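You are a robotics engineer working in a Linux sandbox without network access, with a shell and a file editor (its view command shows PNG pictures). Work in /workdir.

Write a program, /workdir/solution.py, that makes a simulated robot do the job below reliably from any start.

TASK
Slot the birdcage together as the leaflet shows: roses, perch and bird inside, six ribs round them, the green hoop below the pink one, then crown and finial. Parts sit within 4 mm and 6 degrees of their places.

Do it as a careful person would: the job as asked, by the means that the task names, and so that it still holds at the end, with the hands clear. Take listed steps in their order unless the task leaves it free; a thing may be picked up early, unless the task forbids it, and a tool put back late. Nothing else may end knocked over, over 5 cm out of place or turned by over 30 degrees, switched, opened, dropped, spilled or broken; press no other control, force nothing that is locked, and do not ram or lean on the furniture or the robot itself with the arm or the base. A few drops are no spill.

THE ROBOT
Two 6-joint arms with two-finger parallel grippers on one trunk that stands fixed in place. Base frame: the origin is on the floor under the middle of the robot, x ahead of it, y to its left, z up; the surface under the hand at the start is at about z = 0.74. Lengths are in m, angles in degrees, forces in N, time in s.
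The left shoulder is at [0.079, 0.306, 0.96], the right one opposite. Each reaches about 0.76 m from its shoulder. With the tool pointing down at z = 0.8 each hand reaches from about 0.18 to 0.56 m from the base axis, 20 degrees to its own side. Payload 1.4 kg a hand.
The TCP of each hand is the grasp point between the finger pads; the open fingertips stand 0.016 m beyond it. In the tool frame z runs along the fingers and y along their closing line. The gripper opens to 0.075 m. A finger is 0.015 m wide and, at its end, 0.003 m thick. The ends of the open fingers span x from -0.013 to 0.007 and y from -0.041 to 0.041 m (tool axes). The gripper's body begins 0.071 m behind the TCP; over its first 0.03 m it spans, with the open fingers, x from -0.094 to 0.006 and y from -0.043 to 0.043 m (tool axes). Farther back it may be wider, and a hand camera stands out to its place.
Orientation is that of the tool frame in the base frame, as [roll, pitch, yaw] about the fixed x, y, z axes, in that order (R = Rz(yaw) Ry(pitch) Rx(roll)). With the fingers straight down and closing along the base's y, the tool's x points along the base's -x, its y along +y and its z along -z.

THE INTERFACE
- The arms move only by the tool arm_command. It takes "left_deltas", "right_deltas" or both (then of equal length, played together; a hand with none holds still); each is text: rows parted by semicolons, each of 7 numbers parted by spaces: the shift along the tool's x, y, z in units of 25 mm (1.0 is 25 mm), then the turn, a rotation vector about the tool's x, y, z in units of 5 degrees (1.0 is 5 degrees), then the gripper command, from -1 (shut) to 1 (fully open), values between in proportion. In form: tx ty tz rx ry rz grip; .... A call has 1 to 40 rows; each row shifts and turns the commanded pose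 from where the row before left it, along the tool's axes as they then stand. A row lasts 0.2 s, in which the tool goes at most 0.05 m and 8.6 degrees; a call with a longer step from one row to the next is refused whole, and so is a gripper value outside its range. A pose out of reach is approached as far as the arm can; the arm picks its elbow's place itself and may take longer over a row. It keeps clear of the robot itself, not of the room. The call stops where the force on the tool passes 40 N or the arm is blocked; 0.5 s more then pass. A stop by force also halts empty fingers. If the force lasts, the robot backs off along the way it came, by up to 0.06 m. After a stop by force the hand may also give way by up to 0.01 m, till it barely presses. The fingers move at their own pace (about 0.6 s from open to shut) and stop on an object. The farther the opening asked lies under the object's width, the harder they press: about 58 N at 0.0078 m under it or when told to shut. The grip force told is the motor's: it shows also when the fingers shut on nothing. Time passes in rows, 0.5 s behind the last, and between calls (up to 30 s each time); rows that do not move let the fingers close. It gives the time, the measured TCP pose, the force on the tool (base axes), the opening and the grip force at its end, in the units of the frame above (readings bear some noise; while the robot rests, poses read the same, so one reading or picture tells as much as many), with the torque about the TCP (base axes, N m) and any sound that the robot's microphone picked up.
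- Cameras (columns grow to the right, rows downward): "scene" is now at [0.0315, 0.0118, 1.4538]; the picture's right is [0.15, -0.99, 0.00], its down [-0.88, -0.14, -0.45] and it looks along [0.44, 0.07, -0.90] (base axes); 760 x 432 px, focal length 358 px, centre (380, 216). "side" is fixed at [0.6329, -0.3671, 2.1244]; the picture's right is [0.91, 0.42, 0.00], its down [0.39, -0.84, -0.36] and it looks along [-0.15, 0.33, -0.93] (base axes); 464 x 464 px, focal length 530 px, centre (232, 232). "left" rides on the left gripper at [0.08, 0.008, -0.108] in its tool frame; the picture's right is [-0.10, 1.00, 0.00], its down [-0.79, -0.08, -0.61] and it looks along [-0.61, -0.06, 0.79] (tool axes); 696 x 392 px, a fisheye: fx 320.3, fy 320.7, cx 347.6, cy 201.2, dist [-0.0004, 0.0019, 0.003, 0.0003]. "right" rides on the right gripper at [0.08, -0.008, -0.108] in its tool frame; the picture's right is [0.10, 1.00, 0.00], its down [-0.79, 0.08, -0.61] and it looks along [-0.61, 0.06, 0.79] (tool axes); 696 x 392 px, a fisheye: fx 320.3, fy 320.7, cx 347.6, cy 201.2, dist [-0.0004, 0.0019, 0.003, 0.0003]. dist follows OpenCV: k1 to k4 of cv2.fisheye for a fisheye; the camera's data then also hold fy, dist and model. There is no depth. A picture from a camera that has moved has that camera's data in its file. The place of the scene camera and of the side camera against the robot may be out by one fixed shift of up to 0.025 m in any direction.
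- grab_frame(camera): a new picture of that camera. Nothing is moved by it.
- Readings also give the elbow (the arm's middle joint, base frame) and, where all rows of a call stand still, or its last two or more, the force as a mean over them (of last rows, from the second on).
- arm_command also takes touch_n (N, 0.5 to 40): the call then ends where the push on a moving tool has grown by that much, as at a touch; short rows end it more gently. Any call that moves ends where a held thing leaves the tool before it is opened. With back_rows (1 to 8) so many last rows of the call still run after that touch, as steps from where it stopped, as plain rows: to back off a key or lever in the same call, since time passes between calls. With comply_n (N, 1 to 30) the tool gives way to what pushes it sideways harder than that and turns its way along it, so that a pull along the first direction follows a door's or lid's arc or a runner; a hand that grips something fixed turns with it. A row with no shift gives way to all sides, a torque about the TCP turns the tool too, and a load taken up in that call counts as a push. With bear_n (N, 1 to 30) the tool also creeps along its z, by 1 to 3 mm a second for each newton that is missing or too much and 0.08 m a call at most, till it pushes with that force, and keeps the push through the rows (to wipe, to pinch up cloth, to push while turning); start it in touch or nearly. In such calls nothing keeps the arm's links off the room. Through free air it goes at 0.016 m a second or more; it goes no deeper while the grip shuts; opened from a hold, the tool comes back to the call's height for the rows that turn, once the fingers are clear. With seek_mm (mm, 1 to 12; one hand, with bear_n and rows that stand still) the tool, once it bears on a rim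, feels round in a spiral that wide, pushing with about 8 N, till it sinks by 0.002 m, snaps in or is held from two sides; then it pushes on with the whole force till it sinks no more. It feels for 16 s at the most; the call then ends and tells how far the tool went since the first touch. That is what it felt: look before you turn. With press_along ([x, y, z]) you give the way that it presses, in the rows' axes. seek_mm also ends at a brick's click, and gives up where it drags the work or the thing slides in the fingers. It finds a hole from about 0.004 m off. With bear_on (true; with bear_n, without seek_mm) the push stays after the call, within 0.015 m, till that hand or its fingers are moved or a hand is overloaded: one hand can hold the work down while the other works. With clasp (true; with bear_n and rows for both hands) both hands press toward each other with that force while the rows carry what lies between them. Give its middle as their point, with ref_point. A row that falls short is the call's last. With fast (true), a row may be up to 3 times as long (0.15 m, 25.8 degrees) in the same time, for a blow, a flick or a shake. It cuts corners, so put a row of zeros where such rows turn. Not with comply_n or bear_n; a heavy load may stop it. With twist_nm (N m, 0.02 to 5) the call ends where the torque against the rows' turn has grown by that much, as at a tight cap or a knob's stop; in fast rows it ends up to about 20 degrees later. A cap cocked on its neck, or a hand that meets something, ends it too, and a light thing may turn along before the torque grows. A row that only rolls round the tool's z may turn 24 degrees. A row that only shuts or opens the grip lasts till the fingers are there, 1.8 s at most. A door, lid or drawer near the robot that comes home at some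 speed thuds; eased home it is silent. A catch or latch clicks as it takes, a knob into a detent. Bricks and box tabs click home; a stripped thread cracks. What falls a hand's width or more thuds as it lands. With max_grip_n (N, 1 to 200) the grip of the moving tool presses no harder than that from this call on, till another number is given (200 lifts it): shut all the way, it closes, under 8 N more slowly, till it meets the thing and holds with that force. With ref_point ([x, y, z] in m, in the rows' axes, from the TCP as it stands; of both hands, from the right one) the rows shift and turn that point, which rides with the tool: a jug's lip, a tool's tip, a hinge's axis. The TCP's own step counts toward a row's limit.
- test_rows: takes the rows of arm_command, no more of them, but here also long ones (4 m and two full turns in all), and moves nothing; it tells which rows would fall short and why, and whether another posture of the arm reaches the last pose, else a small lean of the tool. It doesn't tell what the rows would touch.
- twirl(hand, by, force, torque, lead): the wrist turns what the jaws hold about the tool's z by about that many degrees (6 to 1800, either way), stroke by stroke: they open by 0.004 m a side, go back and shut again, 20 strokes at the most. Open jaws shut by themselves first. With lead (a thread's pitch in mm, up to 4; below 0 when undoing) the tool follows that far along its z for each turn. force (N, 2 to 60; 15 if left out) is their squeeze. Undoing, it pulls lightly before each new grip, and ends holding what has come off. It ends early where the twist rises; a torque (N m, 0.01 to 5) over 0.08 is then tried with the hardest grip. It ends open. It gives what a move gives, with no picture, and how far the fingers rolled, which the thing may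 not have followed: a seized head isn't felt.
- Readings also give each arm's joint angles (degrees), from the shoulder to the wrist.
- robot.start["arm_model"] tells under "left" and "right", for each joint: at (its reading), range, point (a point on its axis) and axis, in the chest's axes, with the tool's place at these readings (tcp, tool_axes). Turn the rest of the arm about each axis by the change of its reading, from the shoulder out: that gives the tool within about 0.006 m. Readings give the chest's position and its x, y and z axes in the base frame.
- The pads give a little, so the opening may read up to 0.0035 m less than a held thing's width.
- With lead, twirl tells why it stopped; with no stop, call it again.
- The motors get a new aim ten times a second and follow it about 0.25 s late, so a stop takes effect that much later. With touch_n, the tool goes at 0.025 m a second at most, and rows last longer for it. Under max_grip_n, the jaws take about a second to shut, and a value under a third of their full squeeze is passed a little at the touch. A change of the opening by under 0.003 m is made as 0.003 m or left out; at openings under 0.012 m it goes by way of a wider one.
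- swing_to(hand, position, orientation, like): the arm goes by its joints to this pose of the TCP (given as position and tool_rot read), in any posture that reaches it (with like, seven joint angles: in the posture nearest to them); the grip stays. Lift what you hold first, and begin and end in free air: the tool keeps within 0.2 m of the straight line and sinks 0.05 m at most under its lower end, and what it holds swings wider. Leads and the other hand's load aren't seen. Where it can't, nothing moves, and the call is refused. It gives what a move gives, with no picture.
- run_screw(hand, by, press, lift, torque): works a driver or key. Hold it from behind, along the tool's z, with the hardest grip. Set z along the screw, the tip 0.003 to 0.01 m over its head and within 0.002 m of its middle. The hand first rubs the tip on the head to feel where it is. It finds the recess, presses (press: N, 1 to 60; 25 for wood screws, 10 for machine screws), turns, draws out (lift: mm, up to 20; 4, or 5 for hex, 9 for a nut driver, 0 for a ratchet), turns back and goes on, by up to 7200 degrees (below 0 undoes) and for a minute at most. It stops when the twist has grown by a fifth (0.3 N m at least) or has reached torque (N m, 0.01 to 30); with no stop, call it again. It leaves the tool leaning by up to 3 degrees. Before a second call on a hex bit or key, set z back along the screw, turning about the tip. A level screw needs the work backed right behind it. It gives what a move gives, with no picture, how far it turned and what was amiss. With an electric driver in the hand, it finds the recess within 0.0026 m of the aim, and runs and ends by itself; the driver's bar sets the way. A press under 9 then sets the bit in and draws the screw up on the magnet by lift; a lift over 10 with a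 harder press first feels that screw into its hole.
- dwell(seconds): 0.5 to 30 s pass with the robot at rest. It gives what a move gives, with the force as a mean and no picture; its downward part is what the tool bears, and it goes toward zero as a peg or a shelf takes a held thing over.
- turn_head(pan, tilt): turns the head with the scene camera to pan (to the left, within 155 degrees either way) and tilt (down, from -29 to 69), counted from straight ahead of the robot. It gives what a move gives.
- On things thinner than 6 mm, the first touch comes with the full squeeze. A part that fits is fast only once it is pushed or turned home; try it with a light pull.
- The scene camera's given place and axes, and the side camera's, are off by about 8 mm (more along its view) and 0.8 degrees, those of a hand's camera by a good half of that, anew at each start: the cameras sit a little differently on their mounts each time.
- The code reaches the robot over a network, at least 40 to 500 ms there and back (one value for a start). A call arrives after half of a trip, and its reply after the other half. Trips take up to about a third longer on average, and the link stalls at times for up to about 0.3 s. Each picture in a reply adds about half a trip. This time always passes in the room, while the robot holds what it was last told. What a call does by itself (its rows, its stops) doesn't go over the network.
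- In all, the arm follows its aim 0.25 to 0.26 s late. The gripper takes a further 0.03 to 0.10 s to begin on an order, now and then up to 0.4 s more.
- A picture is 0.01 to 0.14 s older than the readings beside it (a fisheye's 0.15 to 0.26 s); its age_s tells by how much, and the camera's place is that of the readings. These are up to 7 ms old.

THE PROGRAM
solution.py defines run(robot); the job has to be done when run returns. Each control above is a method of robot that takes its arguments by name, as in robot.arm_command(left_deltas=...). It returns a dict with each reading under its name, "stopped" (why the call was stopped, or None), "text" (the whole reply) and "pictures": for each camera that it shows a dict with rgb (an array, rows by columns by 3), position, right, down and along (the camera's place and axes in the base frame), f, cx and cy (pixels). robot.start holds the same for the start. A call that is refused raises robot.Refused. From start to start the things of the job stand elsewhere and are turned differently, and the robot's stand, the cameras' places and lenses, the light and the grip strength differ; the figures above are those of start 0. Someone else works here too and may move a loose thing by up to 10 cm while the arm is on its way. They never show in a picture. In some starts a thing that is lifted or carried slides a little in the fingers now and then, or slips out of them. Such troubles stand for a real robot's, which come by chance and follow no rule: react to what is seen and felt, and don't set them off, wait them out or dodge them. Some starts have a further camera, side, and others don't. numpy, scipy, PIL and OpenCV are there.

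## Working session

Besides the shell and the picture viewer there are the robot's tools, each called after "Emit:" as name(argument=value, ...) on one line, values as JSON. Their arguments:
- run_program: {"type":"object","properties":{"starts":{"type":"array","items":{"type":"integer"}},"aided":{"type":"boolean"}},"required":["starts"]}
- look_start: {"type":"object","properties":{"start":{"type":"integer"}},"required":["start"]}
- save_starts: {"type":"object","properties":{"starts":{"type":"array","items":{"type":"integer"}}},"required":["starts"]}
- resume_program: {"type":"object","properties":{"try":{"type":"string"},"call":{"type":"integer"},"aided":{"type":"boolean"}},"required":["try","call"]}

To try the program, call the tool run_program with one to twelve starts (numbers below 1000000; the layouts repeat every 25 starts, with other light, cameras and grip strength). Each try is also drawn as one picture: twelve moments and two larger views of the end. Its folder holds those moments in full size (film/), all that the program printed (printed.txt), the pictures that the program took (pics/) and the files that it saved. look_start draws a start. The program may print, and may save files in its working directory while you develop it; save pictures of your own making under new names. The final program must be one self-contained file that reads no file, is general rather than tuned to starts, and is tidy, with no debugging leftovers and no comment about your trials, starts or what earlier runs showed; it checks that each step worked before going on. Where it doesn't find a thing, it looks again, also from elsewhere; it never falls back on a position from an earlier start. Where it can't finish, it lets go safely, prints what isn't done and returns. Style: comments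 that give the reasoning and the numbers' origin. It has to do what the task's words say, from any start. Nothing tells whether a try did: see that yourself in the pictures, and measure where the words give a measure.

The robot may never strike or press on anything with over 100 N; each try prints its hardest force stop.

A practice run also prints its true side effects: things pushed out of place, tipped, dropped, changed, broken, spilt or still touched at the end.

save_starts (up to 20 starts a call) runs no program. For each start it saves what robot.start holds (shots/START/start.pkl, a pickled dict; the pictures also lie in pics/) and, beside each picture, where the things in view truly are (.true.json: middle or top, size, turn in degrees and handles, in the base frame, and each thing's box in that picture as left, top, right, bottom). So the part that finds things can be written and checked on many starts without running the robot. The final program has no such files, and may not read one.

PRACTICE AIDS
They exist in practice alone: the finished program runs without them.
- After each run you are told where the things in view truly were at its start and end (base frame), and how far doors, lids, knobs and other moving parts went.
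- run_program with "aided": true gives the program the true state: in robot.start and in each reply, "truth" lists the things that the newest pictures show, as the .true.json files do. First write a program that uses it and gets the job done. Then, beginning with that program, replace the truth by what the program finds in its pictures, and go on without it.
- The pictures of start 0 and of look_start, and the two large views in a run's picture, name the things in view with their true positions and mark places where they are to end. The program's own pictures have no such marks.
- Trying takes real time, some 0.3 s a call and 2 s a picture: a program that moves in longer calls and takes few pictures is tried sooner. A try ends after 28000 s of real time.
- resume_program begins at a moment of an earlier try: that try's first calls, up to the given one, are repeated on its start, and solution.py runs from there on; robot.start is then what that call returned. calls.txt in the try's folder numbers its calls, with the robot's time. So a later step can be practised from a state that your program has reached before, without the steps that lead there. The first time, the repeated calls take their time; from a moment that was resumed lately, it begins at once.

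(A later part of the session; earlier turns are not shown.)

```bash
cd /workdir && cat src/l_job.py
```

```text
# ----------------------------------------------------------------------------------------------
# The job
# ----------------------------------------------------------------------------------------------

TOUCH = 10              # N; the force that the motors tell wanders by about 4
PRESENT = 0.45          # the support of an outline that is there is 0.5 to 0.9, of one that isn't under 0.3


class Part:
    """T is where it is (None if that isn't known); place is the number of the place that it fills, if any."""

    def __init__(self, kind):
        self.kind, self.solid, self.T, self.place, self.views = kind, SOLIDS[kind], None, None, []


class Hold:
    """A part in a hand. P is its pose in the tool, centre the point between the pads in the tool."""

    def __init__(self, hand, part, P, grasp, width):
        self.hand, self.part, self.P, self.width = hand, part, P, width
        self.grasp_width, self.rest, self.support = grasp.width, part.T[:3, :3], 0.0

    def stance(self):
        return Stance(0.0, self.hand, Grasp(inverse(self.P), max(self.grasp_width, round(self.width)), 0.0), None, None, None)


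# Base frame. Parked, a hand is high and to its own side; from the lookouts the cameras cover the table between them.
PARKED = {hand: pose(tool_turn(0, 10), [290, side * 380, 1010]) for hand, side in zip(HANDS, (1, -1))}
LOOKOUTS = [(260, 180, 0, -15), (260, 400, 0, -15), (330, 60, -60, 0), (420, 330, -70, 10), (400, 250, 60, 0), (250, 0, -20, -25)]


class Job:
    def __init__(self, robot):
        self.rig, self.hold = Rig(robot), None
        self.parts = [Part(kind) for kind, _ in PLACES]
        self.failed = []        # tool poses from which a pick didn't work

    # -- What stands where ---------------------------------------------------------------------

    def things(self, *but):
        if self.hold:
            self.hold.part.T = self.rig.tool(self.hold.hand) @ self.hold.P
        return [(FIXTURES, np.eye(4))] + [(p.solid, p.T) for p in self.parts if p.T is not None and p not in but]

    def wobbly(self):
        """The parts that stand on the tips of their pegs. A touch topples them, and then they may roll off the table."""
        return [p for p in self.parts if p.kind in PEG_DEPTH and p.T is not None and p.T[2, 2] > 0.99 and p.T[2, 3] < 10]

    def room(self, *but, other_arm=None):
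        halos = [(p.solid, shifted(p.T, 3 * heading(a))) for p in self.wobbly() if p not in but for a in range(0, 360, 90)]
        return Room(self.rig.board, self.things(*but) + halos, other_arm)

    def look(self, camera):
        return self.rig.look(camera, self.things())

    def target(self, number):
        """A place, set by the part that bears it where that one has play in its own seat."""
        kind, T = PLACES[number]
        for part in self.parts:
            if part.place is not None and (kind, part.kind) in (("bird", "perch"), ("finial", "crown")):
                base = PLACES[part.place][1]
                return pose(T[:3, :3], carry(part.T, T[:3, 3] - base[:3, 3]))
        return T

    # -- Getting about -------------------------------------------------------------------------

    def travel(self, hand, goal, opening=None):
        rig, other = self.rig, OTHER[hand]
        for attempt in range(2):
            carried = [self.hold.part] if self.hold and self.hold.hand == hand else []
            room = self.room(*carried, other_arm=rig.balls(other))
            load = (self.hold.part.solid, self.hold.P) if carried else None
            if room.clearance(hand, goal[None], opening or rig.opening(hand), load)[0] > (0 if attempt or self.hold else -5):
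                way = find_way(room, hand, rig.tool(hand), goal, rig.opening(hand), load)
                if way is not None:
                    stopped = rig.follow(hand, way, opening=opening)
                    if stopped:
                        raise Trouble("the %s hand was stopped on its way: %s" % (hand, stopped))
                    return
            if attempt or (self.hold and self.hold.hand == other):
                break
            self.park(other, alone=True)
        raise Trouble("no clear way for the %s hand" % hand)

    def park(self, hand, alone=False):
        goal = inverse(self.rig.board) @ PARKED[hand]
        if np.abs(step_between(self.rig.tool(hand), goal)).max() < 15:
            return
        if not alone:
            return self.travel(hand, goal)
        room = self.room(other_arm=self.rig.balls(OTHER[hand]))
        way = find_way(room, hand, self.rig.tool(hand), goal, self.rig.opening(hand))
        if way is None or self.rig.follow(hand, way):
            raise Trouble("the %s hand can't get out of the way" % hand)

    def make_room(self, hand, poses):
        """Parks the other hand if it stands near any of these poses of this one."""
        room = Room(self.rig.board, [], self.rig.balls(OTHER[hand]))
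        if room.arm_gaps(*arm_balls(hand, self.rig.board, np.array(poses), WIDEST)).min() < 25:
            self.park(OTHER[hand])

    def watch(self, hand, points, but=(), holder_poses=()):
        """Brings an empty hand to where it sees these points. Returns whether it got there."""
        rig, other = self.rig, OTHER[hand]
        poses = np.array([rig.tool(other), *holder_poses])
        centres, radii = arm_balls(other, rig.board, poses, rig.opening(other) + SPARE)
        room = self.room(other_arm=(centres.reshape(-1, 3), np.tile(radii, len(poses))))
        screens = self.things(*but) + [(gripper_solid(round(rig.opening(other))), poses[min(1, len(poses) - 1)]),
                                       (BEAM, inverse(rig.board))]
        across = points.mean(0) - carry(poses[1], MOUNT[other][:3, 3]) if len(holder_poses) else None
        for goal in vantages(room, hand, rig.tool(hand), points, screens, (centres[0, radii > 20], radii[radii > 20]), across)[:3]:
            if np.abs(step_between(rig.tool(hand), goal)).max() < 12:
                return True
            way = find_way(self.room(other_arm=rig.balls(other)), hand, rig.tool(hand), goal, rig.opening(hand))
            if way is not None:
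                if rig.follow(hand, way):
                    raise Trouble("the %s hand was stopped on its way" % hand)
                return True
        return False

    # -- Finding -------------------------------------------------------------------------------

    def lost(self, kind=None):
        return [p for p in self.parts if p.T is None and kind in (None, p.kind)]

    def loose(self, kind):
        return [p for p in self.parts if p.kind == kind and p.place is None and p.T is not None]

    def spot(self, views):
        """Looks for all lost parts in these views: first where they are laid out or belong, then anywhere."""
        views = [view for view in views if view.located]
        open_places = [(kind, self.target(number)) for number, (kind, _) in enumerate(PLACES) if not self.filled(number)]
        for kind, T in [*(("rib", T) for T in IN_RACK), *ON_RAILS.items(), *open_places[:1]]:
            if self.lost(kind) and all(p.T is None or difference(kind, p.T, T)[0] > 15 for p in self.parts if p.kind == kind):
                fit = fit_solid(SOLIDS[kind], T, spread_of([1, 1, 0.3], [0.7, 0.7, 1]), views, self.things(), tries=300)
                if fit.count > 40 and fit.support > PRESENT:
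                    self.lost(kind)[0].T = fit.T
        # Big parts come first, so that they aren't taken for small ones of their colour.
        for kind in ("green hoop", "pink hoop", "crown", "bird", "rose", "perch", "rib", "finial"):
            lost = self.lost(kind)
            for part, sighting in zip(lost, sightings(views, kind, self.things(), len(lost)) if lost else ()):
                part.views = sorted(views, key=lambda view: np.linalg.norm((view.T - sighting.T)[:3, 3]))
                part.T = at_rest(kind, sighting.T, part.views[0].T[:3, 3])

    def search(self, kind=None, earlier=()):
        """Looks from one place after another till all parts, or one of this kind, are found. Returns whether they are."""
        def lookouts():
            for hand in HANDS:
                self.park(hand)
            yield [self.look(camera) for camera in (*HANDS, "scene")] + list(earlier)
            for x, y, towards, tilt in LOOKOUTS:
                views = []
                for hand, side in zip(HANDS, (1, -1)):
                    with contextlib.suppress(Trouble):
                        goal = pose(tool_turn(side * towards, tilt), [x, side * y, 990])
                        self.travel(hand, inverse(self.rig.board) @ goal, WIDEST)
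                        views.append(self.look(hand))
                yield views

        missing = len(self.lost(kind))
        for views in lookouts():
            self.spot(views)
            if len(self.lost(kind)) < (missing if kind else 1):
                return True
        return False

    def sight(self, part, views):
        """Finds the part anew in close pictures, near where it was thought to be. Returns whether it is there."""
        kind, solid, known = part.kind, part.solid, self.things(part)
        middle, large = carry(part.T, solid.middle), solid.radius > 50
        earlier = [] if large else seen_by(part.views, middle)[:1]        # a second view tells the depth
        found = fit_solid(solid, part.T, about_middle(solid, part.T, [2, 2, 0.7], 2), views + earlier, known)
        if found.support < (PRESENT if large else 0.8):
            showing = seen_by(views, middle)
            tries = [sight_at(showing + more, kind, showing[0].pixels(middle), known, [part.T])
                     for more in ([earlier, []] if earlier else [[]]) if showing]
            found = next((s for s in tries if s.score > max(CONVINCING - 0.05, tries[-1].score - 0.06)), None)
        if found is None:
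            part.T = None
            self.spot(views)
            return False
        part.T, part.views = at_rest(kind, found.T, views[0].T[:3, 3]), views
        return True

    # -- Holding -------------------------------------------------------------------------------

    def check_grip(self):
        if self.rig.opening(self.hold.hand) < self.hold.width / 2:
            raise Trouble("the %s has left the fingers" % self.hold.part.kind)

    def measure(self, *watchers):
        """Finds the held part's pose in the hand, from the hand's own camera and any watchers'. Returns the views."""
        hold = self.hold
        self.check_grip()
        taken = [self.look(hand) for hand in (hold.hand, *watchers)]
        views = [view for view in taken if view is taken[0] or (view.located and taken[0].located)]
        tool, solid, known = self.rig.tool(hold.hand), hold.part.solid, self.things(hold.part)
        for view in views:
            view.screens = views[-1].screens

        def fit(pivot, mm, degrees):
            T = tool @ nudged(hold.P, np.r_[0, 0, 0, 0, pivot, 0], Z * 7)
            spread = spread_at(spread_of(mm, degrees, tool[:3, :3]), T[:3, 3] - carry(tool, Z * 7))
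            return fit_solid(solid, T, spread, views, known)

        # Between flat pads a part can slide along them and pivot about their closing line, but hardly do more.
        loose = 0.5 if solid.radius > 50 else 1.0
        best = fit(0, [1.2, 0.7, 1.2], np.array([2, 3, 2]) * loose)
        if best.support < 0.7:
            others = [fit(pivot, [4, 1, 4], np.array([5, 9, 5]) * loose) for pivot in (0, -20 * loose, 20 * loose)]
            if max(f.support for f in [best, *others]) < PRESENT:
                others += [fit(pivot, [5, 1, 5], [6, 9, 6]) for pivot in (-90, -65, -40, -20, 20, 40, 65, 90)]
            other = max(others, key=lambda f: f.support)
            best = other if other.support > best.support + 0.07 else best
        if best.support > 0.3 and best.count > 30:
            hold.P = inverse(tool) @ best.T
        hold.part.T, hold.support = tool @ hold.P, best.support
        return taken

    def close_on(self, part, stance):
        """From the stand-off, goes in along the fingers and shuts them. Returns the new hold."""
        rig, hand, tool = self.rig, stance.hand, stance.tool
        rig.settle(hand, stand_off(stance), 2.0)
        if rig.move(hand, tool, pace=5, touch_n=TOUCH) and np.linalg.norm(step_between(rig.tool(hand), tool)[:3]) > 3:
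            rig.shift(hand, 25 * stance.away)
            raise Trouble("the %s hand met something on its way in to the %s" % (hand, part.kind))
        rig.settle(hand, tool, 1.5, tries=2)
        # Jaws that shut fast or hard on a small round thing can shoot it across the room; under 8 N they shut slowly.
        for force in [200] if part.solid.radius > 50 else [7, 25 if part.kind == "bird" else 200]:
            rig.set_jaws(hand, 0, force)
            width = rig.opening(hand)
            if not stance.grasp.width / 2 - 0.5 < width < stance.grasp.width + 6:
                rig.set_jaws(hand, stance.opening)
                rig.shift(hand, STAND_OFF * stance.away)
                raise Trouble("the fingers shut to %.0f mm on the %s" % (width, part.kind))
        # Shutting draws the part and the hand together along the closing line.
        P = inverse(rig.tool(hand)) @ part.T
        off = (P @ inverse(inverse(tool) @ part.T))[1, 3]
        return Hold(hand, part, shifted(P, -Y * off), stance.grasp, width)

    def pick(self, part, stance):
        """Returns without the part if it turns out to lie otherwise than was planned for."""
        rig, hand, planned = self.rig, stance.hand, part.T
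        self.make_room(hand, [stance.tool, stand_off(stance)])
        self.travel(hand, stand_off(stance), stance.opening)
        views, skin = [self.look(hand)], carry(planned, part.solid.skin(5.0))
        if unhidden(views[0], skin, views[0].screens).mean() < (0.15 if part.solid.radius > 50 else 0.6):
            views[:0] = [self.look(OTHER[hand])] if self.watch(OTHER[hand], skin, [part], [rig.tool(hand), stance.tool]) else []
        if not self.sight(part, views):
            raise Trouble("the %s is no longer where it was" % part.kind)
        apart, turned = difference(part.kind, planned, part.T)
        if apart > 7 or turned > 12:
            return
        # The hand follows the part's shift and its turn about the vertical; a fitted lean is too unsure to follow.
        twin = min(twins(part.kind), key=lambda t: np.linalg.norm(step_between(planned, part.T @ t)[3:]))
        part.T, pads = part.T @ twin, carry(stance.tool, Z * 7)
        step = np.r_[carry(part.T @ inverse(planned), pads) - pads, 0, 0, step_between(planned, part.T)[5]]
        tool = nudged(stance.tool, step, pads)
        tools = moved([tool] * 4, np.outer(range(4), Z))
        gaps = self.room(part).clearance(hand, tools, stance.opening)
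        if gaps.max() < 0.5:
            raise Trouble("the fingers have no room at the %s" % part.kind)
        tool = tools[np.argmax(gaps > min(2.0, gaps.max() - 0.3))]
        self.hold, part.place, part.views = self.close_on(part, stance._replace(tool=tool)), None, []
< truncated 78 characters >part) else 0), pace=8):
            raise Trouble("the %s could not be lifted" % part.kind)
        self.measure()

    @staticmethod
    def in_cage(part):
        return np.hypot(*part.T[:2, 3]) < SLOT_RADIUS + 10 and part.T[2, 2] > 0.9

    def let_go(self, stance):
        hand, self.hold.part.T = self.hold.hand, self.rig.tool(self.hold.hand) @ self.hold.P
        self.rig.set_jaws(hand, stance.opening)
        self.hold = None
        if self.rig.shift(hand, STAND_OFF * stance.away, pace=10):
            raise Trouble("the %s hand was stopped as it backed off" % hand)

    def hand_over(self, meeting):
        rig, hold, taker = self.rig, self.hold, meeting.taker
        part, grasp_pose = hold.part, inverse(meeting.giver_tool @ hold.P) @ taker.tool
        self.make_room(hold.hand, [meeting.giver_tool])
        self.travel(hold.hand, meeting.giver_tool)
        self.travel(taker.hand, stand_off(taker), taker.opening)
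        planned = hold.P
        view = self.measure(taker.hand)[1]
        if np.linalg.norm(carry(hold.P @ grasp_pose, Z * 7) - carry(planned @ grasp_pose, Z * 7)) > 6:
            return
        # What counts is where the part is as the taker sees it, whatever is amiss with either arm's place.
        fit = fit_solid(part.solid, part.T, about_middle(part.solid, part.T, 2.5, 1), [view], self.things(part))
        part.T = fit.T if fit.support > PRESENT else part.T
        new_hold = self.close_on(part, taker._replace(tool=part.T @ grasp_pose))
        new_hold.rest = hold.rest
        rig.set_jaws(hold.hand, min(hold.width + SPARE, WIDEST))
        self.hold = new_hold
        if rig.shift(hold.hand, -STAND_OFF * rig.tool(hold.hand)[:3, 2], pace=10):
            raise Trouble("the %s hand was stopped as it backed off" % hold.hand)
        self.measure(hold.hand)
        self.park(hold.hand)

    def set_down(self, stance):
        hand, part = stance.hand, self.hold.part
        self.make_room(hand, [stance.tool, stand_off(stance)])
        self.travel(hand, shifted(stance.tool, Z * 15))
        self.measure()
        self.rig.shift(hand, -Z * (carry(part.T, part.solid.all_corners)[:, 2].min() + 0.5), pace=3, touch_n=TOUCH, pressing=True)
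        self.let_go(stance)
        self.sight(part, [self.look(hand)])

    # -- Putting in ----------------------------------------------------------------------------

    def insert(self, number, stance):
        """Lowers the held part into its place, measuring before and after each push, and lets go once it is home."""
        rig, hold, hand = self.rig, self.hold, stance.hand
        part, kind, place = hold.part, hold.part.kind, stance.tool @ inverse(stance.grasp.G)
        entry, pegged = ENTRY[kind], kind in PEG_DEPTH or kind == "rib"
        tip = -Z * entry * pegged
        poses = [shifted(stance.tool, Z * (entry + 2)), stance.tool, stand_off(stance), shifted(stance.tool, Z * FREE[kind])]
        self.make_room(hand, poses)
        self.travel(hand, poses[-1])
        near_tip = part.solid.skin(5.0)[part.solid.skin(5.0)[:, 2] < 12]
        watched = self.watch(OTHER[hand], carry(shifted(place, Z * (entry + 2)), near_tip), [part], poses)
        watchers = [OTHER[hand]] * watched

        def tool_for(height, aside=np.zeros(3)):
            R = (place @ inverse(hold.P))[:3, :3]
            if kind in ROUND:
                R = swing((rig.tool(hand) @ hold.P)[:3, 2], Z) @ rig.tool(hand)[:3, :3]
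            return pose(R, place[:3, 3] + Z * height + aside - R @ hold.P[:3, 3])

        pushes = corrections = 0
        for _ in range(16):
            self.measure(*watchers)
            height, off = part.T[2, 3] - place[2, 3], (carry(part.T, tip) - place[:3, 3]) * [1, 1, 0]
            lean = difference(kind, place, part.T)[1]
            if height < 1.3 and np.linalg.norm(off) < 3:
                break
            if pushes >= 5 or lean > 15:
                rig.shift(hand, Z * max(FREE[kind] - height, 1), pace=5)
                raise Trouble("the %s doesn't go into its place" % kind)
            aside = heading(140.0 * pushes) * 1.2 * (pushes >= 2)
            if height < entry - 3 and np.linalg.norm(off) < 3:
                # It is in, but not home.
                pushes += 1
                rig.move(hand, tool_for(-2.5), pace=2, touch_n=2 * TOUCH, pressing=True)
            elif entry + 0.5 < height < entry + 5.5 and lean < 4 and np.linalg.norm(off - aside) < 1.0 + 0.3 * corrections:
                # The arm strays by a millimetre as it sets off, and a peg sticks on a rim from that far off. So the
                # hand stirs a little when the peg should be half in: one that has stuck is then drawn over its hole.
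                pushes, corrections, half_in = pushes + 1, 0, -Z * (height - entry + min(entry / 2, 5))
                rig.shift(hand, half_in, *(half_in + 2 * heading(np.arange(0, 361, 45))), half_in,
                          -Z * (height + 2 if pegged else min(height + 2, 14)), pace=2, touch_n=TOUCH, pressing=True)
            else:
                corrections += 1
                if height < entry + 0.5:
                    rig.shift(hand, Z * (entry + 3 - height), pace=4)
                goal = tool_for(entry + 2.5, aside)
                if joints_for(hand, rig.board @ goal)[1] < 0:
                    raise Trouble("the %s has turned too far in the fingers" % kind)
                if rig.move(hand, goal, pace=5 if height < entry + 20 else 10, touch_n=TOUCH) is None:
                    rig.settle(hand, goal, 0.6, carry(hold.P, tip), 2)
        else:
            raise Trouble("the %s doesn't come to stand over its place" % kind)
        self.let_go(stance)
        self.verify(part, number, [self.look(camera) for camera in (hand, *watchers)])

    def verify(self, part, number, views):
        place, known = self.target(number), self.things(part)
        fit = fit_solid(part.solid, part.T, spread_of(2, 2), [view for view in views if view.located], known)
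        apart, turned = difference(part.kind, place, fit.T)
        if fit.support < 0.3:
            part.T = None
            raise Trouble("the %s is not to be seen in its place" % part.kind)
        part.T = fit.T
        if apart > 3.5 or turned > 5:
            raise Trouble("the %s sits %.0f mm and %.0f degrees off its place" % (part.kind, apart, turned))
        part.place = number

    # -- Deciding what to do next --------------------------------------------------------------

    def picks(self, part):
        """The stances for picking a part up. Those that failed before, and those blinded by the beam, come later."""
        room, middle, beam = self.room(part), carry(part.T, part.solid.middle), [(BEAM, inverse(self.rig.board))]

        def cost(stance):
            blind = not in_sight(carry(stand_off(stance), MOUNT[stance.hand][:3, 3]), middle[None], beam, ((), ()))[0]
            return stance.cost + 2 * blind + 2 * sum(np.abs(step_between(stance.tool, T)).max() < 20 for T in self.failed)

        # Where room is short, a narrow margin has to do, or a hold 2 mm higher up.
        found = next(filter(None, (either_hand(room, part.kind, shifted(part.T, Z * up), PICK_LIFT, GRASPS[part.kind], margin)
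                                   for up, margin in ((0, 0.7), (0, 0.3), (2, 0.3), (2, 0.0)))), [])
        return sorted((s._replace(cost=cost(s)) for s in found), key=lambda s: s.cost)

    def placings(self, number, room, grasps, margins=(1.0, 0.4), any_way=False):
        """The stances for filling a place. A firm hold counts double here, and a camera below the fingers sees a peg best.

        With any_way the bird may go in facing elsewhere: once it stands, it can be taken better and turned."""
        kind, place = PLACES[number][0], self.target(number)
        turns = twins("rose" if any_way and kind == "bird" else kind)

        def cost(stance):
            turned = difference(kind, place, stance.tool @ inverse(stance.grasp.G))[1] if any_way else 0
            return stance.cost + stance.grasp.cost / 2 + max(stance.tool[2, 0] + 0.6, 0) + (turned > 5) * (3 + turned / 45)

        found = next(filter(None, (either_hand(room, kind, place, FREE[kind], grasps, margin, turns) for margin in margins)), [])
        return sorted((s._replace(cost=cost(s)) for s in found), key=lambda s: s.cost)

    def in_the_way(self, part):
        """A wobbly part that this one would touch as it is lifted, or None."""
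        swept = cKDTree(np.vstack([carry(part.T, part.solid.skin()) + Z * up for up in range(0, PICK_LIFT, 5)]))
        return next((other for other in self.wobbly() if part not in self.wobbly()
                     and swept.query(carry(other.T, other.solid.skin()))[0].min() < 5), None)

    def plan_pick(self, number):
        """Which loose part to take for a place, and from which stance."""
        kind = PLACES[number][0]
        loose = sorted(self.loose(kind), key=lambda p: np.hypot(*p.T[:2, 3]))
        for other in filter(None, map(self.in_the_way, loose)):
            for stance in self.picks(other)[:1]:
                return other, stance
        placings = self.placings(number, self.room(*filter(self.in_cage, loose)), GRASPS[kind])
        # A rib that isn't in the rack may be in the way, so it comes first. The rack's near end is kept for the ribs
        # that the right hand can take straight to their slots; those that change hands come from its far end.
        choice = [p for p in loose if not in_box(p.T[:3, 3], RACK)] or loose[::max(len(loose) - 1, 1)]
        choice = [(part, picks) for part in choice for picks in [self.picks(part)] if picks]
        if not choice:
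            raise Trouble("neither hand can get at the %s" % kind)
        plans = [(*direct, part) for part, picks in choice for direct in [direct_pick(picks, placings)] if direct]
        if min((plan[0] for plan in plans), default=99) > 9:
            (part, picks), room = choice[-1], self.room(choice[-1][0])
            if kind == "bird":
                grasps = [s.grasp for s in best_of_each(picks).values()][:60]
                ways = [direct_pick(picks, self.placings(number, room, grasps, any_way=True))]
            else:
                ways = [find_relay(room, kind, picks, placings, [part.T[:3, :3]])] if kind in ROUND else []
            ways += [find_meeting(room, kind, picks, placings)] if kind not in ("rose", "finial") else []
            plans += [(way[0] + 2, way[1], part) for way in ways if way] + [(99, picks[0], part)]
        _, stance, part = min(plans, key=lambda plan: plan[0])
        return part, stance

    def fetch(self, number):
        for part in self.loose(PLACES[number][0]):
            apart, turned = difference(part.kind, self.target(number), part.T)
            if apart < 3 and turned < 4:
                # It has dropped into its place by itself.
                skin = carry(part.T, part.solid.skin(5.0))
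                return self.verify(part, number, [self.look(hand) for hand in HANDS if self.watch(hand, skin, [part])])
        part, stance = self.plan_pick(number)
        try:
            self.pick(part, stance)
        except Trouble:
            self.failed.append(stance.tool)
            raise

    def pass_on(self, number):
        """Takes the held part one step on: into its place if this hold serves there, else towards a hold that does."""
        hold, kind = self.hold, self.hold.part.kind
        room, held = self.room(hold.part), hold.stance()
        if kind == PLACES[number][0]:
            for stance in self.placings(number, room, [held.grasp], [0.4], any_way=True):
                if stance.hand == hold.hand:
                    return self.insert(number, stance)
        else:
            number = [kind for kind, _ in PLACES].index(kind)       # it was only in the way, and is set aside
        placings = self.placings(number, room, GRASPS[kind])
        relay = find_relay(room, kind, [held], placings, [hold.rest], 0.4) if kind in ROUND else None
        if relay:
            return self.set_down(relay.stance)
        meeting = (find_meeting(room, kind, [held], placings)
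                   or find_meeting(room, kind, [held], go_betweens(kind, held, placings)))
        if meeting:
            return self.hand_over(meeting)
        self.put_down()

    def put_down(self):
        hold = self.hold
        stance = find_put_down(self.room(hold.part), hold.hand, hold.part.kind, hold.P, min(hold.width + SPARE, WIDEST))
        if stance is None:
            raise Trouble("there is nowhere to put the %s down" % hold.part.kind)
        self.set_down(stance)

    def regain(self):
        """After trouble: finds out whether the part is still in the hand."""
        if self.hold:
            try:
                self.check_grip()
            except Trouble:
                hand, self.hold.part.T, self.hold = self.hold.hand, None, None
                self.rig.set_jaws(hand, 20)

    def filled(self, number):
        return any(part.place == number for part in self.parts)

    def fill(self, number):
        """Works at one place till it is filled. Returns whether it is."""
        kind, vain_searches = PLACES[number][0], 0
        for _ in range(20):
            try:
                if self.hold:
                    self.pass_on(number)
                elif self.lost(kind) and vain_searches < 2:
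                    vain_searches += not self.search(kind)
                elif self.loose(kind):
                    self.fetch(number)
                else:
                    break
            except (Trouble, self.rig.robot.Refused, np.linalg.LinAlgError) as trouble:
                print("Trying again, as", trouble)
                self.regain()
            if self.filled(number):
                return True
        return False

    def assemble(self):
        self.search(earlier=self.rig.first_views)
        for number in range(len(PLACES)):
            if not self.filled(number) and not self.fill(number):
                return

    def finish(self):
        """Leaves both hands empty and clear of the work."""
        with contextlib.suppress(Trouble):
            if self.hold:
                self.put_down()
        if self.hold:
            # There is no planned spot for it, so it is lowered till it touches and left there.
            hand = self.hold.hand
            self.rig.shift(hand, -Z * self.hold.part.T[2, 3], pace=5, touch_n=TOUCH / 2, pressing=True)
            with contextlib.suppress(Trouble):
                self.let_go(Stance(0, hand, None, None, min(self.hold.width + SPARE, WIDEST), -self.rig.tool(hand)[:3, 2]))
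        for hand in HANDS:
            with contextlib.suppress(Trouble):
                self.park(hand)


def run(robot):
    job = Job(robot)
    job.assemble()
    job.finish()
    missing = [kind for number, (kind, _) in enumerate(PLACES) if not job.filled(number)]
    print("Not in place: " + ", ".join(missing) if missing else "The birdcage is together.")
```

```bash
cd /workdir && cat src/a_geom.py src/b_view.py src/c_board.py src/d_arm.py
```

```text
import collections
import contextlib
import copy
import functools
import itertools

import cv2
import numpy as np
from scipy.linalg import block_diag
from scipy.spatial import ConvexHull, cKDTree
from scipy.spatial.distance import cdist
from scipy.spatial.transform import Rotation

# ----------------------------------------------------------------------------------------------
# Poses. Lengths are in mm and angles in degrees throughout; a pose is a 4 x 4 matrix.
# ----------------------------------------------------------------------------------------------

X, Y, Z = np.eye(3)


def unit(v):
    v = np.asarray(v, float)
    return v / (np.linalg.norm(v, axis=-1, keepdims=True) + 1e-12)


def turn(vector):
    """Rotation matrix of a rotation vector in degrees."""
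    return cv2.Rodrigues(np.radians(np.asarray(vector, float)))[0]


def turn_of(R):
    return np.degrees(Rotation.from_matrix(R).as_rotvec())


def pose(R=None, p=(0, 0, 0)):
    T = np.eye(4)
    if R is not None:
        T[:3, :3] = R
    T[:3, 3] = p
    return T


def inverse(T):
    return pose(T[:3, :3].T, -T[:3, :3].T @ T[:3, 3])


def carry(T, points):
    return np.asarray(points, float) @ T[:3, :3].T + T[:3, 3]


def shifted(T, by):
    return pose(T[:3, :3], T[:3, 3] + by)


def nudged(T, step, about=None):
    """T turned by step[3:] about a point (its own origin by default) and shifted by step[:3]."""
    about = T[:3, 3] if about is None else about
    R = turn(step[3:])
    return pose(R @ T[:3, :3], R @ (T[:3, 3] - about) + about + step[:3])


def step_between(A, B):
    """The step that nudges A into B."""
    return np.r_[B[:3, 3] - A[:3, 3], turn_of(B[:3, :3] @ A[:3, :3].T)]


def spread_of(mm, degrees, R=np.eye(3)):
    """The covariance of a step, from its spreads along and about the axes of R."""
    both = np.kron(np.eye(2), R)
    return both @ np.diag(np.r_[np.broadcast_to(mm, 3), np.broadcast_to(degrees, 3)] ** 2.0) @ both.T


def spread_at(covariance, offset):
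    """The same uncertainty, told for steps about a point that lies offset away."""
    lever = np.eye(6)
    lever[:3, 3:] = np.radians(np.cross(np.eye(3), offset)).T
    return lever @ covariance @ lever.T


def spread_turned(covariance, R):
    both = np.kron(np.eye(2), R)
    return both @ covariance @ both.T


def angle_between(a, b):
    return np.degrees(np.arccos(np.clip(np.sum(unit(a) * unit(b), -1), -1, 1)))


def swing(a, b):
    """The smallest rotation that takes direction a to direction b."""
    axis = np.cross(a, b)
    if np.linalg.norm(axis) < 1e-9:
        axis = np.cross(a, [0.3, 0.5, 0.8])
    return turn(unit(axis) * angle_between(a, b))


def heading(degrees):
    a = np.radians(degrees)
    return np.stack([np.cos(a), np.sin(a), np.zeros_like(a)], -1)


# ----------------------------------------------------------------------------------------------
# Pictures
# ----------------------------------------------------------------------------------------------

class View:
    """A picture with its lens, and the camera's pose T in whatever frame is being worked in."""

    def __init__(self, picture):
        self.rgb = np.asarray(picture["rgb"], np.float32)
        self.height, self.width = self.rgb.shape[:2]
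        self.f = np.array([picture["f"], picture.get("fy", picture["f"])], float)
        self.centre = np.array([picture["cx"], picture["cy"]], float)
        self.dist = picture.get("dist")
        u, _, vt = np.linalg.svd(np.c_[picture["right"], picture["down"], picture["along"]])
        self.told = pose(u @ vt, np.asarray(picture["position"], float) * 1000)
        self.T = self.told.copy()
        self.screens = []                 # the two grippers and the robot's beam, as (solid, pose)
        self.arms = (), ()                # the centres and radii of balls that stand for the arms in view
        self.balanced = None              # rgb scaled so that the cage's floor would be (1, 1, 1)

    def _bend(self, angle):
        k, a2 = self.dist, angle * angle
        return 1 + a2 * (k[0] + a2 * (k[1] + a2 * (k[2] + a2 * k[3])))

    def pixels(self, points, T=None):
        T = self.T if T is None else T
        c = (np.asarray(points, float) - T[:3, 3]) @ T[:3, :3]
        if self.dist is None:
            scale = 1 / np.maximum(c[..., 2], 1e-3)
        else:
            r = np.hypot(c[..., 0], c[..., 1]) + 1e-9
            angle = np.arctan2(r, c[..., 2])
            scale = angle * self._bend(angle) / r
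        return c[..., :2] * scale[..., None] * self.f + self.centre

    def own_rays(self, pixels):
        """Unit rays in the camera's axes."""
        m = (np.asarray(pixels, float) - self.centre) / self.f
        if self.dist is None:
            return unit(np.concatenate([m, np.ones_like(m[..., :1])], -1))
        r = angle = np.linalg.norm(m, axis=-1, keepdims=True) + 1e-9
        for _ in range(4):
            angle = r / self._bend(angle)
        return np.concatenate([m / r * np.sin(angle), np.cos(angle)], -1)

    def rays(self, pixels):
        return self.own_rays(pixels) @ self.T[:3, :3].T

    def on_level(self, pixels, z):
        """Where the rays of these pixels meet the level plane at height z."""
        d = self.rays(pixels)
        return self.T[:3, 3] + d * (z - self.T[2, 3]) / np.minimum(d[..., 2:], -1e-3)

    def shows(self, pixels, margin=3):
        inside = ((pixels >= margin) & (pixels <= [self.width - 1 - margin, self.height - 1 - margin])).all(-1)
        if self.dist is not None:
            # The fisheye's image circle ends about 350 px from the centre.
            inside &= np.linalg.norm(pixels - self.centre, axis=-1) < 335
        return inside


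def sample(image, pixels):
    """Bilinear look-up at an array of pixels of any shape."""
    flat = np.clip(pixels.reshape(-1, 2), -10, 2000).astype(np.float32)
    width = 512
    padded = np.resize(flat, (-(-max(len(flat), 1) // width), width, 2)) if len(flat) else np.zeros((1, 1, 2), "f")
    out = cv2.remap(image, padded, None, cv2.INTER_LINEAR, borderMode=cv2.BORDER_REPLICATE)
    return out.reshape((-1,) + image.shape[2:])[:len(flat)].reshape(pixels.shape[:-1] + image.shape[2:])


# ----------------------------------------------------------------------------------------------
# The craft board. Its frame is the one that all work is done in: origin on the mat under the middle
# of the cage floor, x away from the robot, z up. The sizes were measured against the mat's grid.
# ----------------------------------------------------------------------------------------------

MAT = (-214.8, 145.4, -449.6, 449.6)      # x from, x to, y from, y to
MAT_THICKNESS, TABLE_HEIGHT, TABLE_FRONT = 6, 740, -250
GRID, CELL = (-195, 125, -430, 430), 20   # the outermost grid lines, and their pitch
FLOOR_RADIUS, FLOOR_TOP = 82, 25.2
ROSE_RADIUS, SLOT_RADIUS = 29, 58         # from the floor's middle to the roses' holes and the ribs' slots
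RACK, RACK_TOP = (-35, 5.5, 125, 395.5), 20
STRIP, STRIP_TOP = (-178.2, -151.6, -139.8, 200.3), 12
STRIP_HOLES = [(-165, y, STRIP_TOP) for y in range(-120, 181, 60)]
RAILS = [((-60, 80, y + side - 4, y + side + 4), 8) for y in (-187, -366) for side in (-34, 34)]   # under the hoops
BATTENS = [(RACK, RACK_TOP), (STRIP, STRIP_TOP), *RAILS]


def in_box(p, box, grow=0.0):
    return ((p[..., 0] > box[0] - grow) & (p[..., 0] < box[1] + grow)
            & (p[..., 1] > box[2] - grow) & (p[..., 1] < box[3] + grow))


def ground_under(points, grow=2.0):
    return np.where(in_box(points, MAT, grow), 0.0, -MAT_THICKNESS)


def support_under(points, grow=0.0):
    """The height of what a thing would come to lie on: table, mat, a batten or the cage's floor."""
    z = np.where(np.hypot(points[..., 0], points[..., 1]) < FLOOR_RADIUS + grow, FLOOR_TOP, ground_under(points, grow))
    for box, top in BATTENS:
        z = np.where(in_box(points, box, grow), top, z)
    return z


def mat_mask(view):
    """The mat is the only teal thing: green well over red, blue between the two."""
    r, g, b = cv2.split(cv2.GaussianBlur(view.rgb, (0, 0), 1.2) + 4)
    return (g > 1.14 * r) & (g > 0.99 * b) & (b > 0.93 * r) & (g > 20)


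def white_of(view):
    """The colour that the cage's floor has in this light, from the mat's, or None with too little mat in view."""
    mat = mat_mask(view)
    return np.median(view.rgb[mat], 0) * np.float32([2.95, 1.95, 2.17]) if mat.sum() > 5000 else None


def sees_mat(eye, rays):
    """Which rays end on bare mat, given the fixtures that stand on it."""
    slope = rays[:, :2] / np.maximum(-rays[:, 2:], 1e-3)
    bare = in_box(eye[:2] + slope * (eye[2] + MAT_THICKNESS / 2), MAT, 1.0)
    for share in (0, 0.5, 1):
        bare &= np.hypot(*(eye[:2] + slope * (eye[2] - share * FLOOR_TOP)).T) > FLOOR_RADIUS
        bare &= ~in_box(eye[:2] + slope * (eye[2] - share * RACK_TOP), RACK)
        bare &= ~in_box(eye[:2] + slope * (eye[2] - share * STRIP_TOP), STRIP)
    return bare


def find_board(views):
    """The board's rough pose in the base frame: the one that best explains which pixels are teal."""
    looks = []
    for view in views:
        v, u = np.mgrid[4:view.height:9, 4:view.width:9].reshape(2, -1)
        rays = view.own_rays(np.c_[u, v]) @ view.told[:3, :3].T
        use = (rays[:, 2] < -0.3) & (view.rgb[v, u].max(1) > 45)
        looks.append((view.told[:3, 3], rays[use], mat_mask(view)[v, u][use]))

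    def placed(x, y, yaw):
        return pose(turn(Z * yaw), [x, y, TABLE_HEIGHT + MAT_THICKNESS])

    def cost(place):
        back, total = inverse(placed(*place)), 0
        for eye, rays, teal in looks:
            bare = sees_mat(carry(back, eye), rays @ back[:3, :3].T)
            total += np.sum(teal & ~bare) + 0.3 * np.sum(bare & ~teal)      # arms and parts hide some mat
        return total

    best = min(itertools.product(range(350, 651, 60), range(-240, 241, 60), (-15, 0, 15)), key=cost)
    for step in (30, 30, 15, 15, 8, 4):
        best = min((best + np.array(d) * [step, step, step / 6] for d in itertools.product((0, -1, 1), repeat=3)), key=cost)
    return placed(*best)


# ----------------------------------------------------------------------------------------------
# The arms. Link lengths are those of robot.start["arm_model"]; poses here are in the base frame.
# Joints: azimuth, shoulder, elbow, wrist pitch, wrist yaw, roll.
# ----------------------------------------------------------------------------------------------

HANDS = ("left", "right")
OTHER = {"left": "right", "right": "left"}
SHOULDER = {"left": np.array([60.0, 300, 960]), "right": np.array([60.0, -300, 960])}
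SHOULDER_OUT, UPPER_ARM, WRIST_LINK = 20, 264, 74
FOREARM, FOREARM_BEND = np.hypot(245, 60), np.arctan2(60, 245)
WRIST_TO_TCP = np.array([44, 0, 166.3])
JOINT_LOW = np.array([-140, -88, 14, -88, -88, -118.0])   # an elbow under 14 degrees is past stretched
JOINT_HIGH = np.array([140, 118, 175, 88, 88, 118.0])


def about(axis, radians):
    """Rotation matrices about one coordinate axis, for an array of angles."""
    c, s = np.cos(radians), np.sin(radians)
    i, j = (axis + 1) % 3, (axis + 2) % 3
    R = np.zeros(np.shape(radians) + (3, 3))
    R[..., axis, axis], R[..., i, i], R[..., j, j], R[..., j, i], R[..., i, j] = 1, c, c, s, -s
    return R


def joints_for(hand, T):
    """Joint angles for an array of tool poses, and how many degrees each stays clear of the limits."""
    R, wrist = T[..., :3, :3], T[..., :3, 3] - T[..., :3, :3] @ WRIST_TO_TCP - SHOULDER[hand]
    azimuth = np.arctan2(wrist[..., 1], wrist[..., 0])
    R = about(2, -azimuth) @ R
    yaw, pitch = np.arcsin(np.clip(R[..., 1, 2], -1, 1)), np.arctan2(-R[..., 2, 2], R[..., 0, 2])
    out = np.hypot(wrist[..., 0], wrist[..., 1]) - SHOULDER_OUT - WRIST_LINK * np.cos(pitch)
    up = wrist[..., 2] + WRIST_LINK * np.sin(pitch)
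    span = np.hypot(out, up)
    inner = np.arccos(np.clip((UPPER_ARM ** 2 + FOREARM ** 2 - span ** 2) / (2 * UPPER_ARM * FOREARM), -1, 1))
    shoulder = np.arctan2(out, up) - np.arctan2(FOREARM * np.sin(inner), UPPER_ARM - FOREARM * np.cos(inner))
    elbow = np.pi - inner + FOREARM_BEND
    rest = about(1, -np.pi / 2) @ about(2, -yaw) @ about(1, -pitch) @ R
    q = np.degrees(np.stack([azimuth, shoulder, elbow, pitch - shoulder - elbow + np.pi / 2, yaw,
                             np.arctan2(rest[..., 1, 0], rest[..., 0, 0])], -1))
    room = np.minimum(q - JOINT_LOW, JOINT_HIGH - q)
    room[..., 2] -= 15 * (q[..., 2] < 60)                 # near full stretch a few mm cost many degrees
    return q, room.min(-1)


def chain(hand, joints):
    """For an array of postures: a point on each joint's axis, the axes, and the tool's pose."""
    q = np.moveaxis(np.radians(joints), -1, 0)
    slope, pitch = q[1] + q[2] - np.pi / 2 - FOREARM_BEND, q[1] + q[2] + q[3] - np.pi / 2
    plane = about(2, q[0])
    falls = np.stack([0 * slope, 0 * slope, q[1] - np.pi / 2, slope, pitch, pitch], -1)
    links = about(1, falls)[..., 0] * np.array([0, SHOULDER_OUT, UPPER_ARM, FOREARM, WRIST_LINK, 0])[:, None]
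    points = SHOULDER[hand] + np.cumsum(links, -2) @ np.swapaxes(plane, -1, -2)
    wrist = plane @ about(1, pitch)
    T = np.zeros(np.shape(pitch) + (4, 4))
    T[..., :3, :3] = wrist @ about(2, q[4]) @ about(1, np.pi / 2) @ about(2, q[5])
    T[..., :3, 3], T[..., 3, 3] = points[..., 5, :] + T[..., :3, :3] @ WRIST_TO_TCP, 1
    axes = np.stack([plane[..., 2], plane[..., 1], plane[..., 1], plane[..., 1], wrist[..., 2], T[..., :3, 2]], -2)
    return points, axes, T


def tool_turn(towards, tilt, roll=0.0):
    """The tool leaning from straight down towards a heading, its camera behind and below when roll is 0."""
    return turn(Z * towards) @ turn(-Y * tilt) @ turn(Y * 180) @ turn(Z * roll)


class ArmError:
    """Learns, from located pictures, how far the true tool pose lies from the one that the motors tell.

    A Gaussian process in the base frame: joint offsets, sag under gravity and a shift of the whole board explain
    most of it; a part that is smooth in the posture and a part that fades with travel take the rest."""

    def __init__(self, hand, read):
        self.hand, self.sights, self.solved = hand, [], None
        self.last_joints, self.travel, self.play = joints_for(hand, read)[0], 0.0, 0.0

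    def _after(self, joints):
        """The degrees travelled in all, and the side to which the azimuth's gear play (0.3 degrees) is taken up."""
        change = joints - self.last_joints
        return self.travel + np.abs(change).max(), np.clip(self.play + change[0] / 0.15, -1, 1)

    def moved_to(self, read):
        joints = joints_for(self.hand, read)[0]
        (self.travel, self.play), self.last_joints = self._after(joints), joints

    def _terms(self, read):
        joints = joints_for(self.hand, read)[0]
        points, axes, T = chain(self.hand, joints)
        J = np.c_[np.radians(np.cross(axes, T[:3, 3] - points)), axes].T
        masses = np.array([points[2], points[3], carry(T, [-44, 0, -100])])
        carried = np.array([[0, 0, 0], [1.5, 1, 1], [0, 1, 1], [0, 0, 1], [0, 0, 1], [0, 0, 0.3]])
        load = (np.einsum("jmk,jk->jm", np.cross(masses - points[:, None], -Z), axes) * carried).sum(1)
        whole = np.eye(6)
        whole[:3, 3:] = np.radians(np.cross(np.eye(3), T[:3, 3] - SHOULDER[self.hand])).T
        travel, play = self._after(joints)
        linear = np.c_[2.0 * J, J * load / [1, 1000, 500, 150, 150, 40], whole * [10, 10, 4, 0.7, 0.7, 1],
                       np.kron(np.eye(2), T[:3, :3]) * [0.7, 0.7, 0.7, 0.3, 0.3, 0.3], 0.1 * play * J[:, 0]]
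        return joints, travel, linear, np.c_[J * [0.5, 0.5, 0.7, 1, 1, 1], np.diag([2.5, 2.5, 2.5, 0.2, 0.2, 0.2])]

    @staticmethod
    def _kernel(a, b):
        apart = np.sum(((a[0][:, None] - b[0]) / 35) ** 2, -1)
        near = 0.2 ** 2 * np.exp(-0.5 * apart) + 0.15 ** 2 * np.exp(-np.abs(a[1][:, None] - b[1]) / 60)
        return (np.concatenate(a[2]) @ np.concatenate(b[2]).T
                + np.kron(near, np.ones((6, 6))) * (np.concatenate(a[3]) @ np.concatenate(b[3]).T))

    def learn(self, read, true, covariance):
        self.sights = self.sights[-39:] + [(*self._terms(read), step_between(read, true), covariance)]
        known = [np.array(column) for column in zip(*self.sights)]
        gain = np.linalg.inv(self._kernel(known, known) + block_diag(*known[5]))
        self.solved = known, gain, gain @ known[4].ravel()

    def true_pose(self, read):
        """The likeliest true pose for a reading, and its covariance."""
        here = [np.array([term]) for term in self._terms(read)]
        if self.solved is None:
            return read, self._kernel(here, here)
        known, gain, weights = self.solved
        link = self._kernel(here, known)
        return nudged(read, link @ weights), self._kernel(here, here) - link @ gain @ link.T

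    def reading_for(self, true):
        read = true
        for _ in range(3):
            read = nudged(read, step_between(self.true_pose(read)[0], true))
        return read
```

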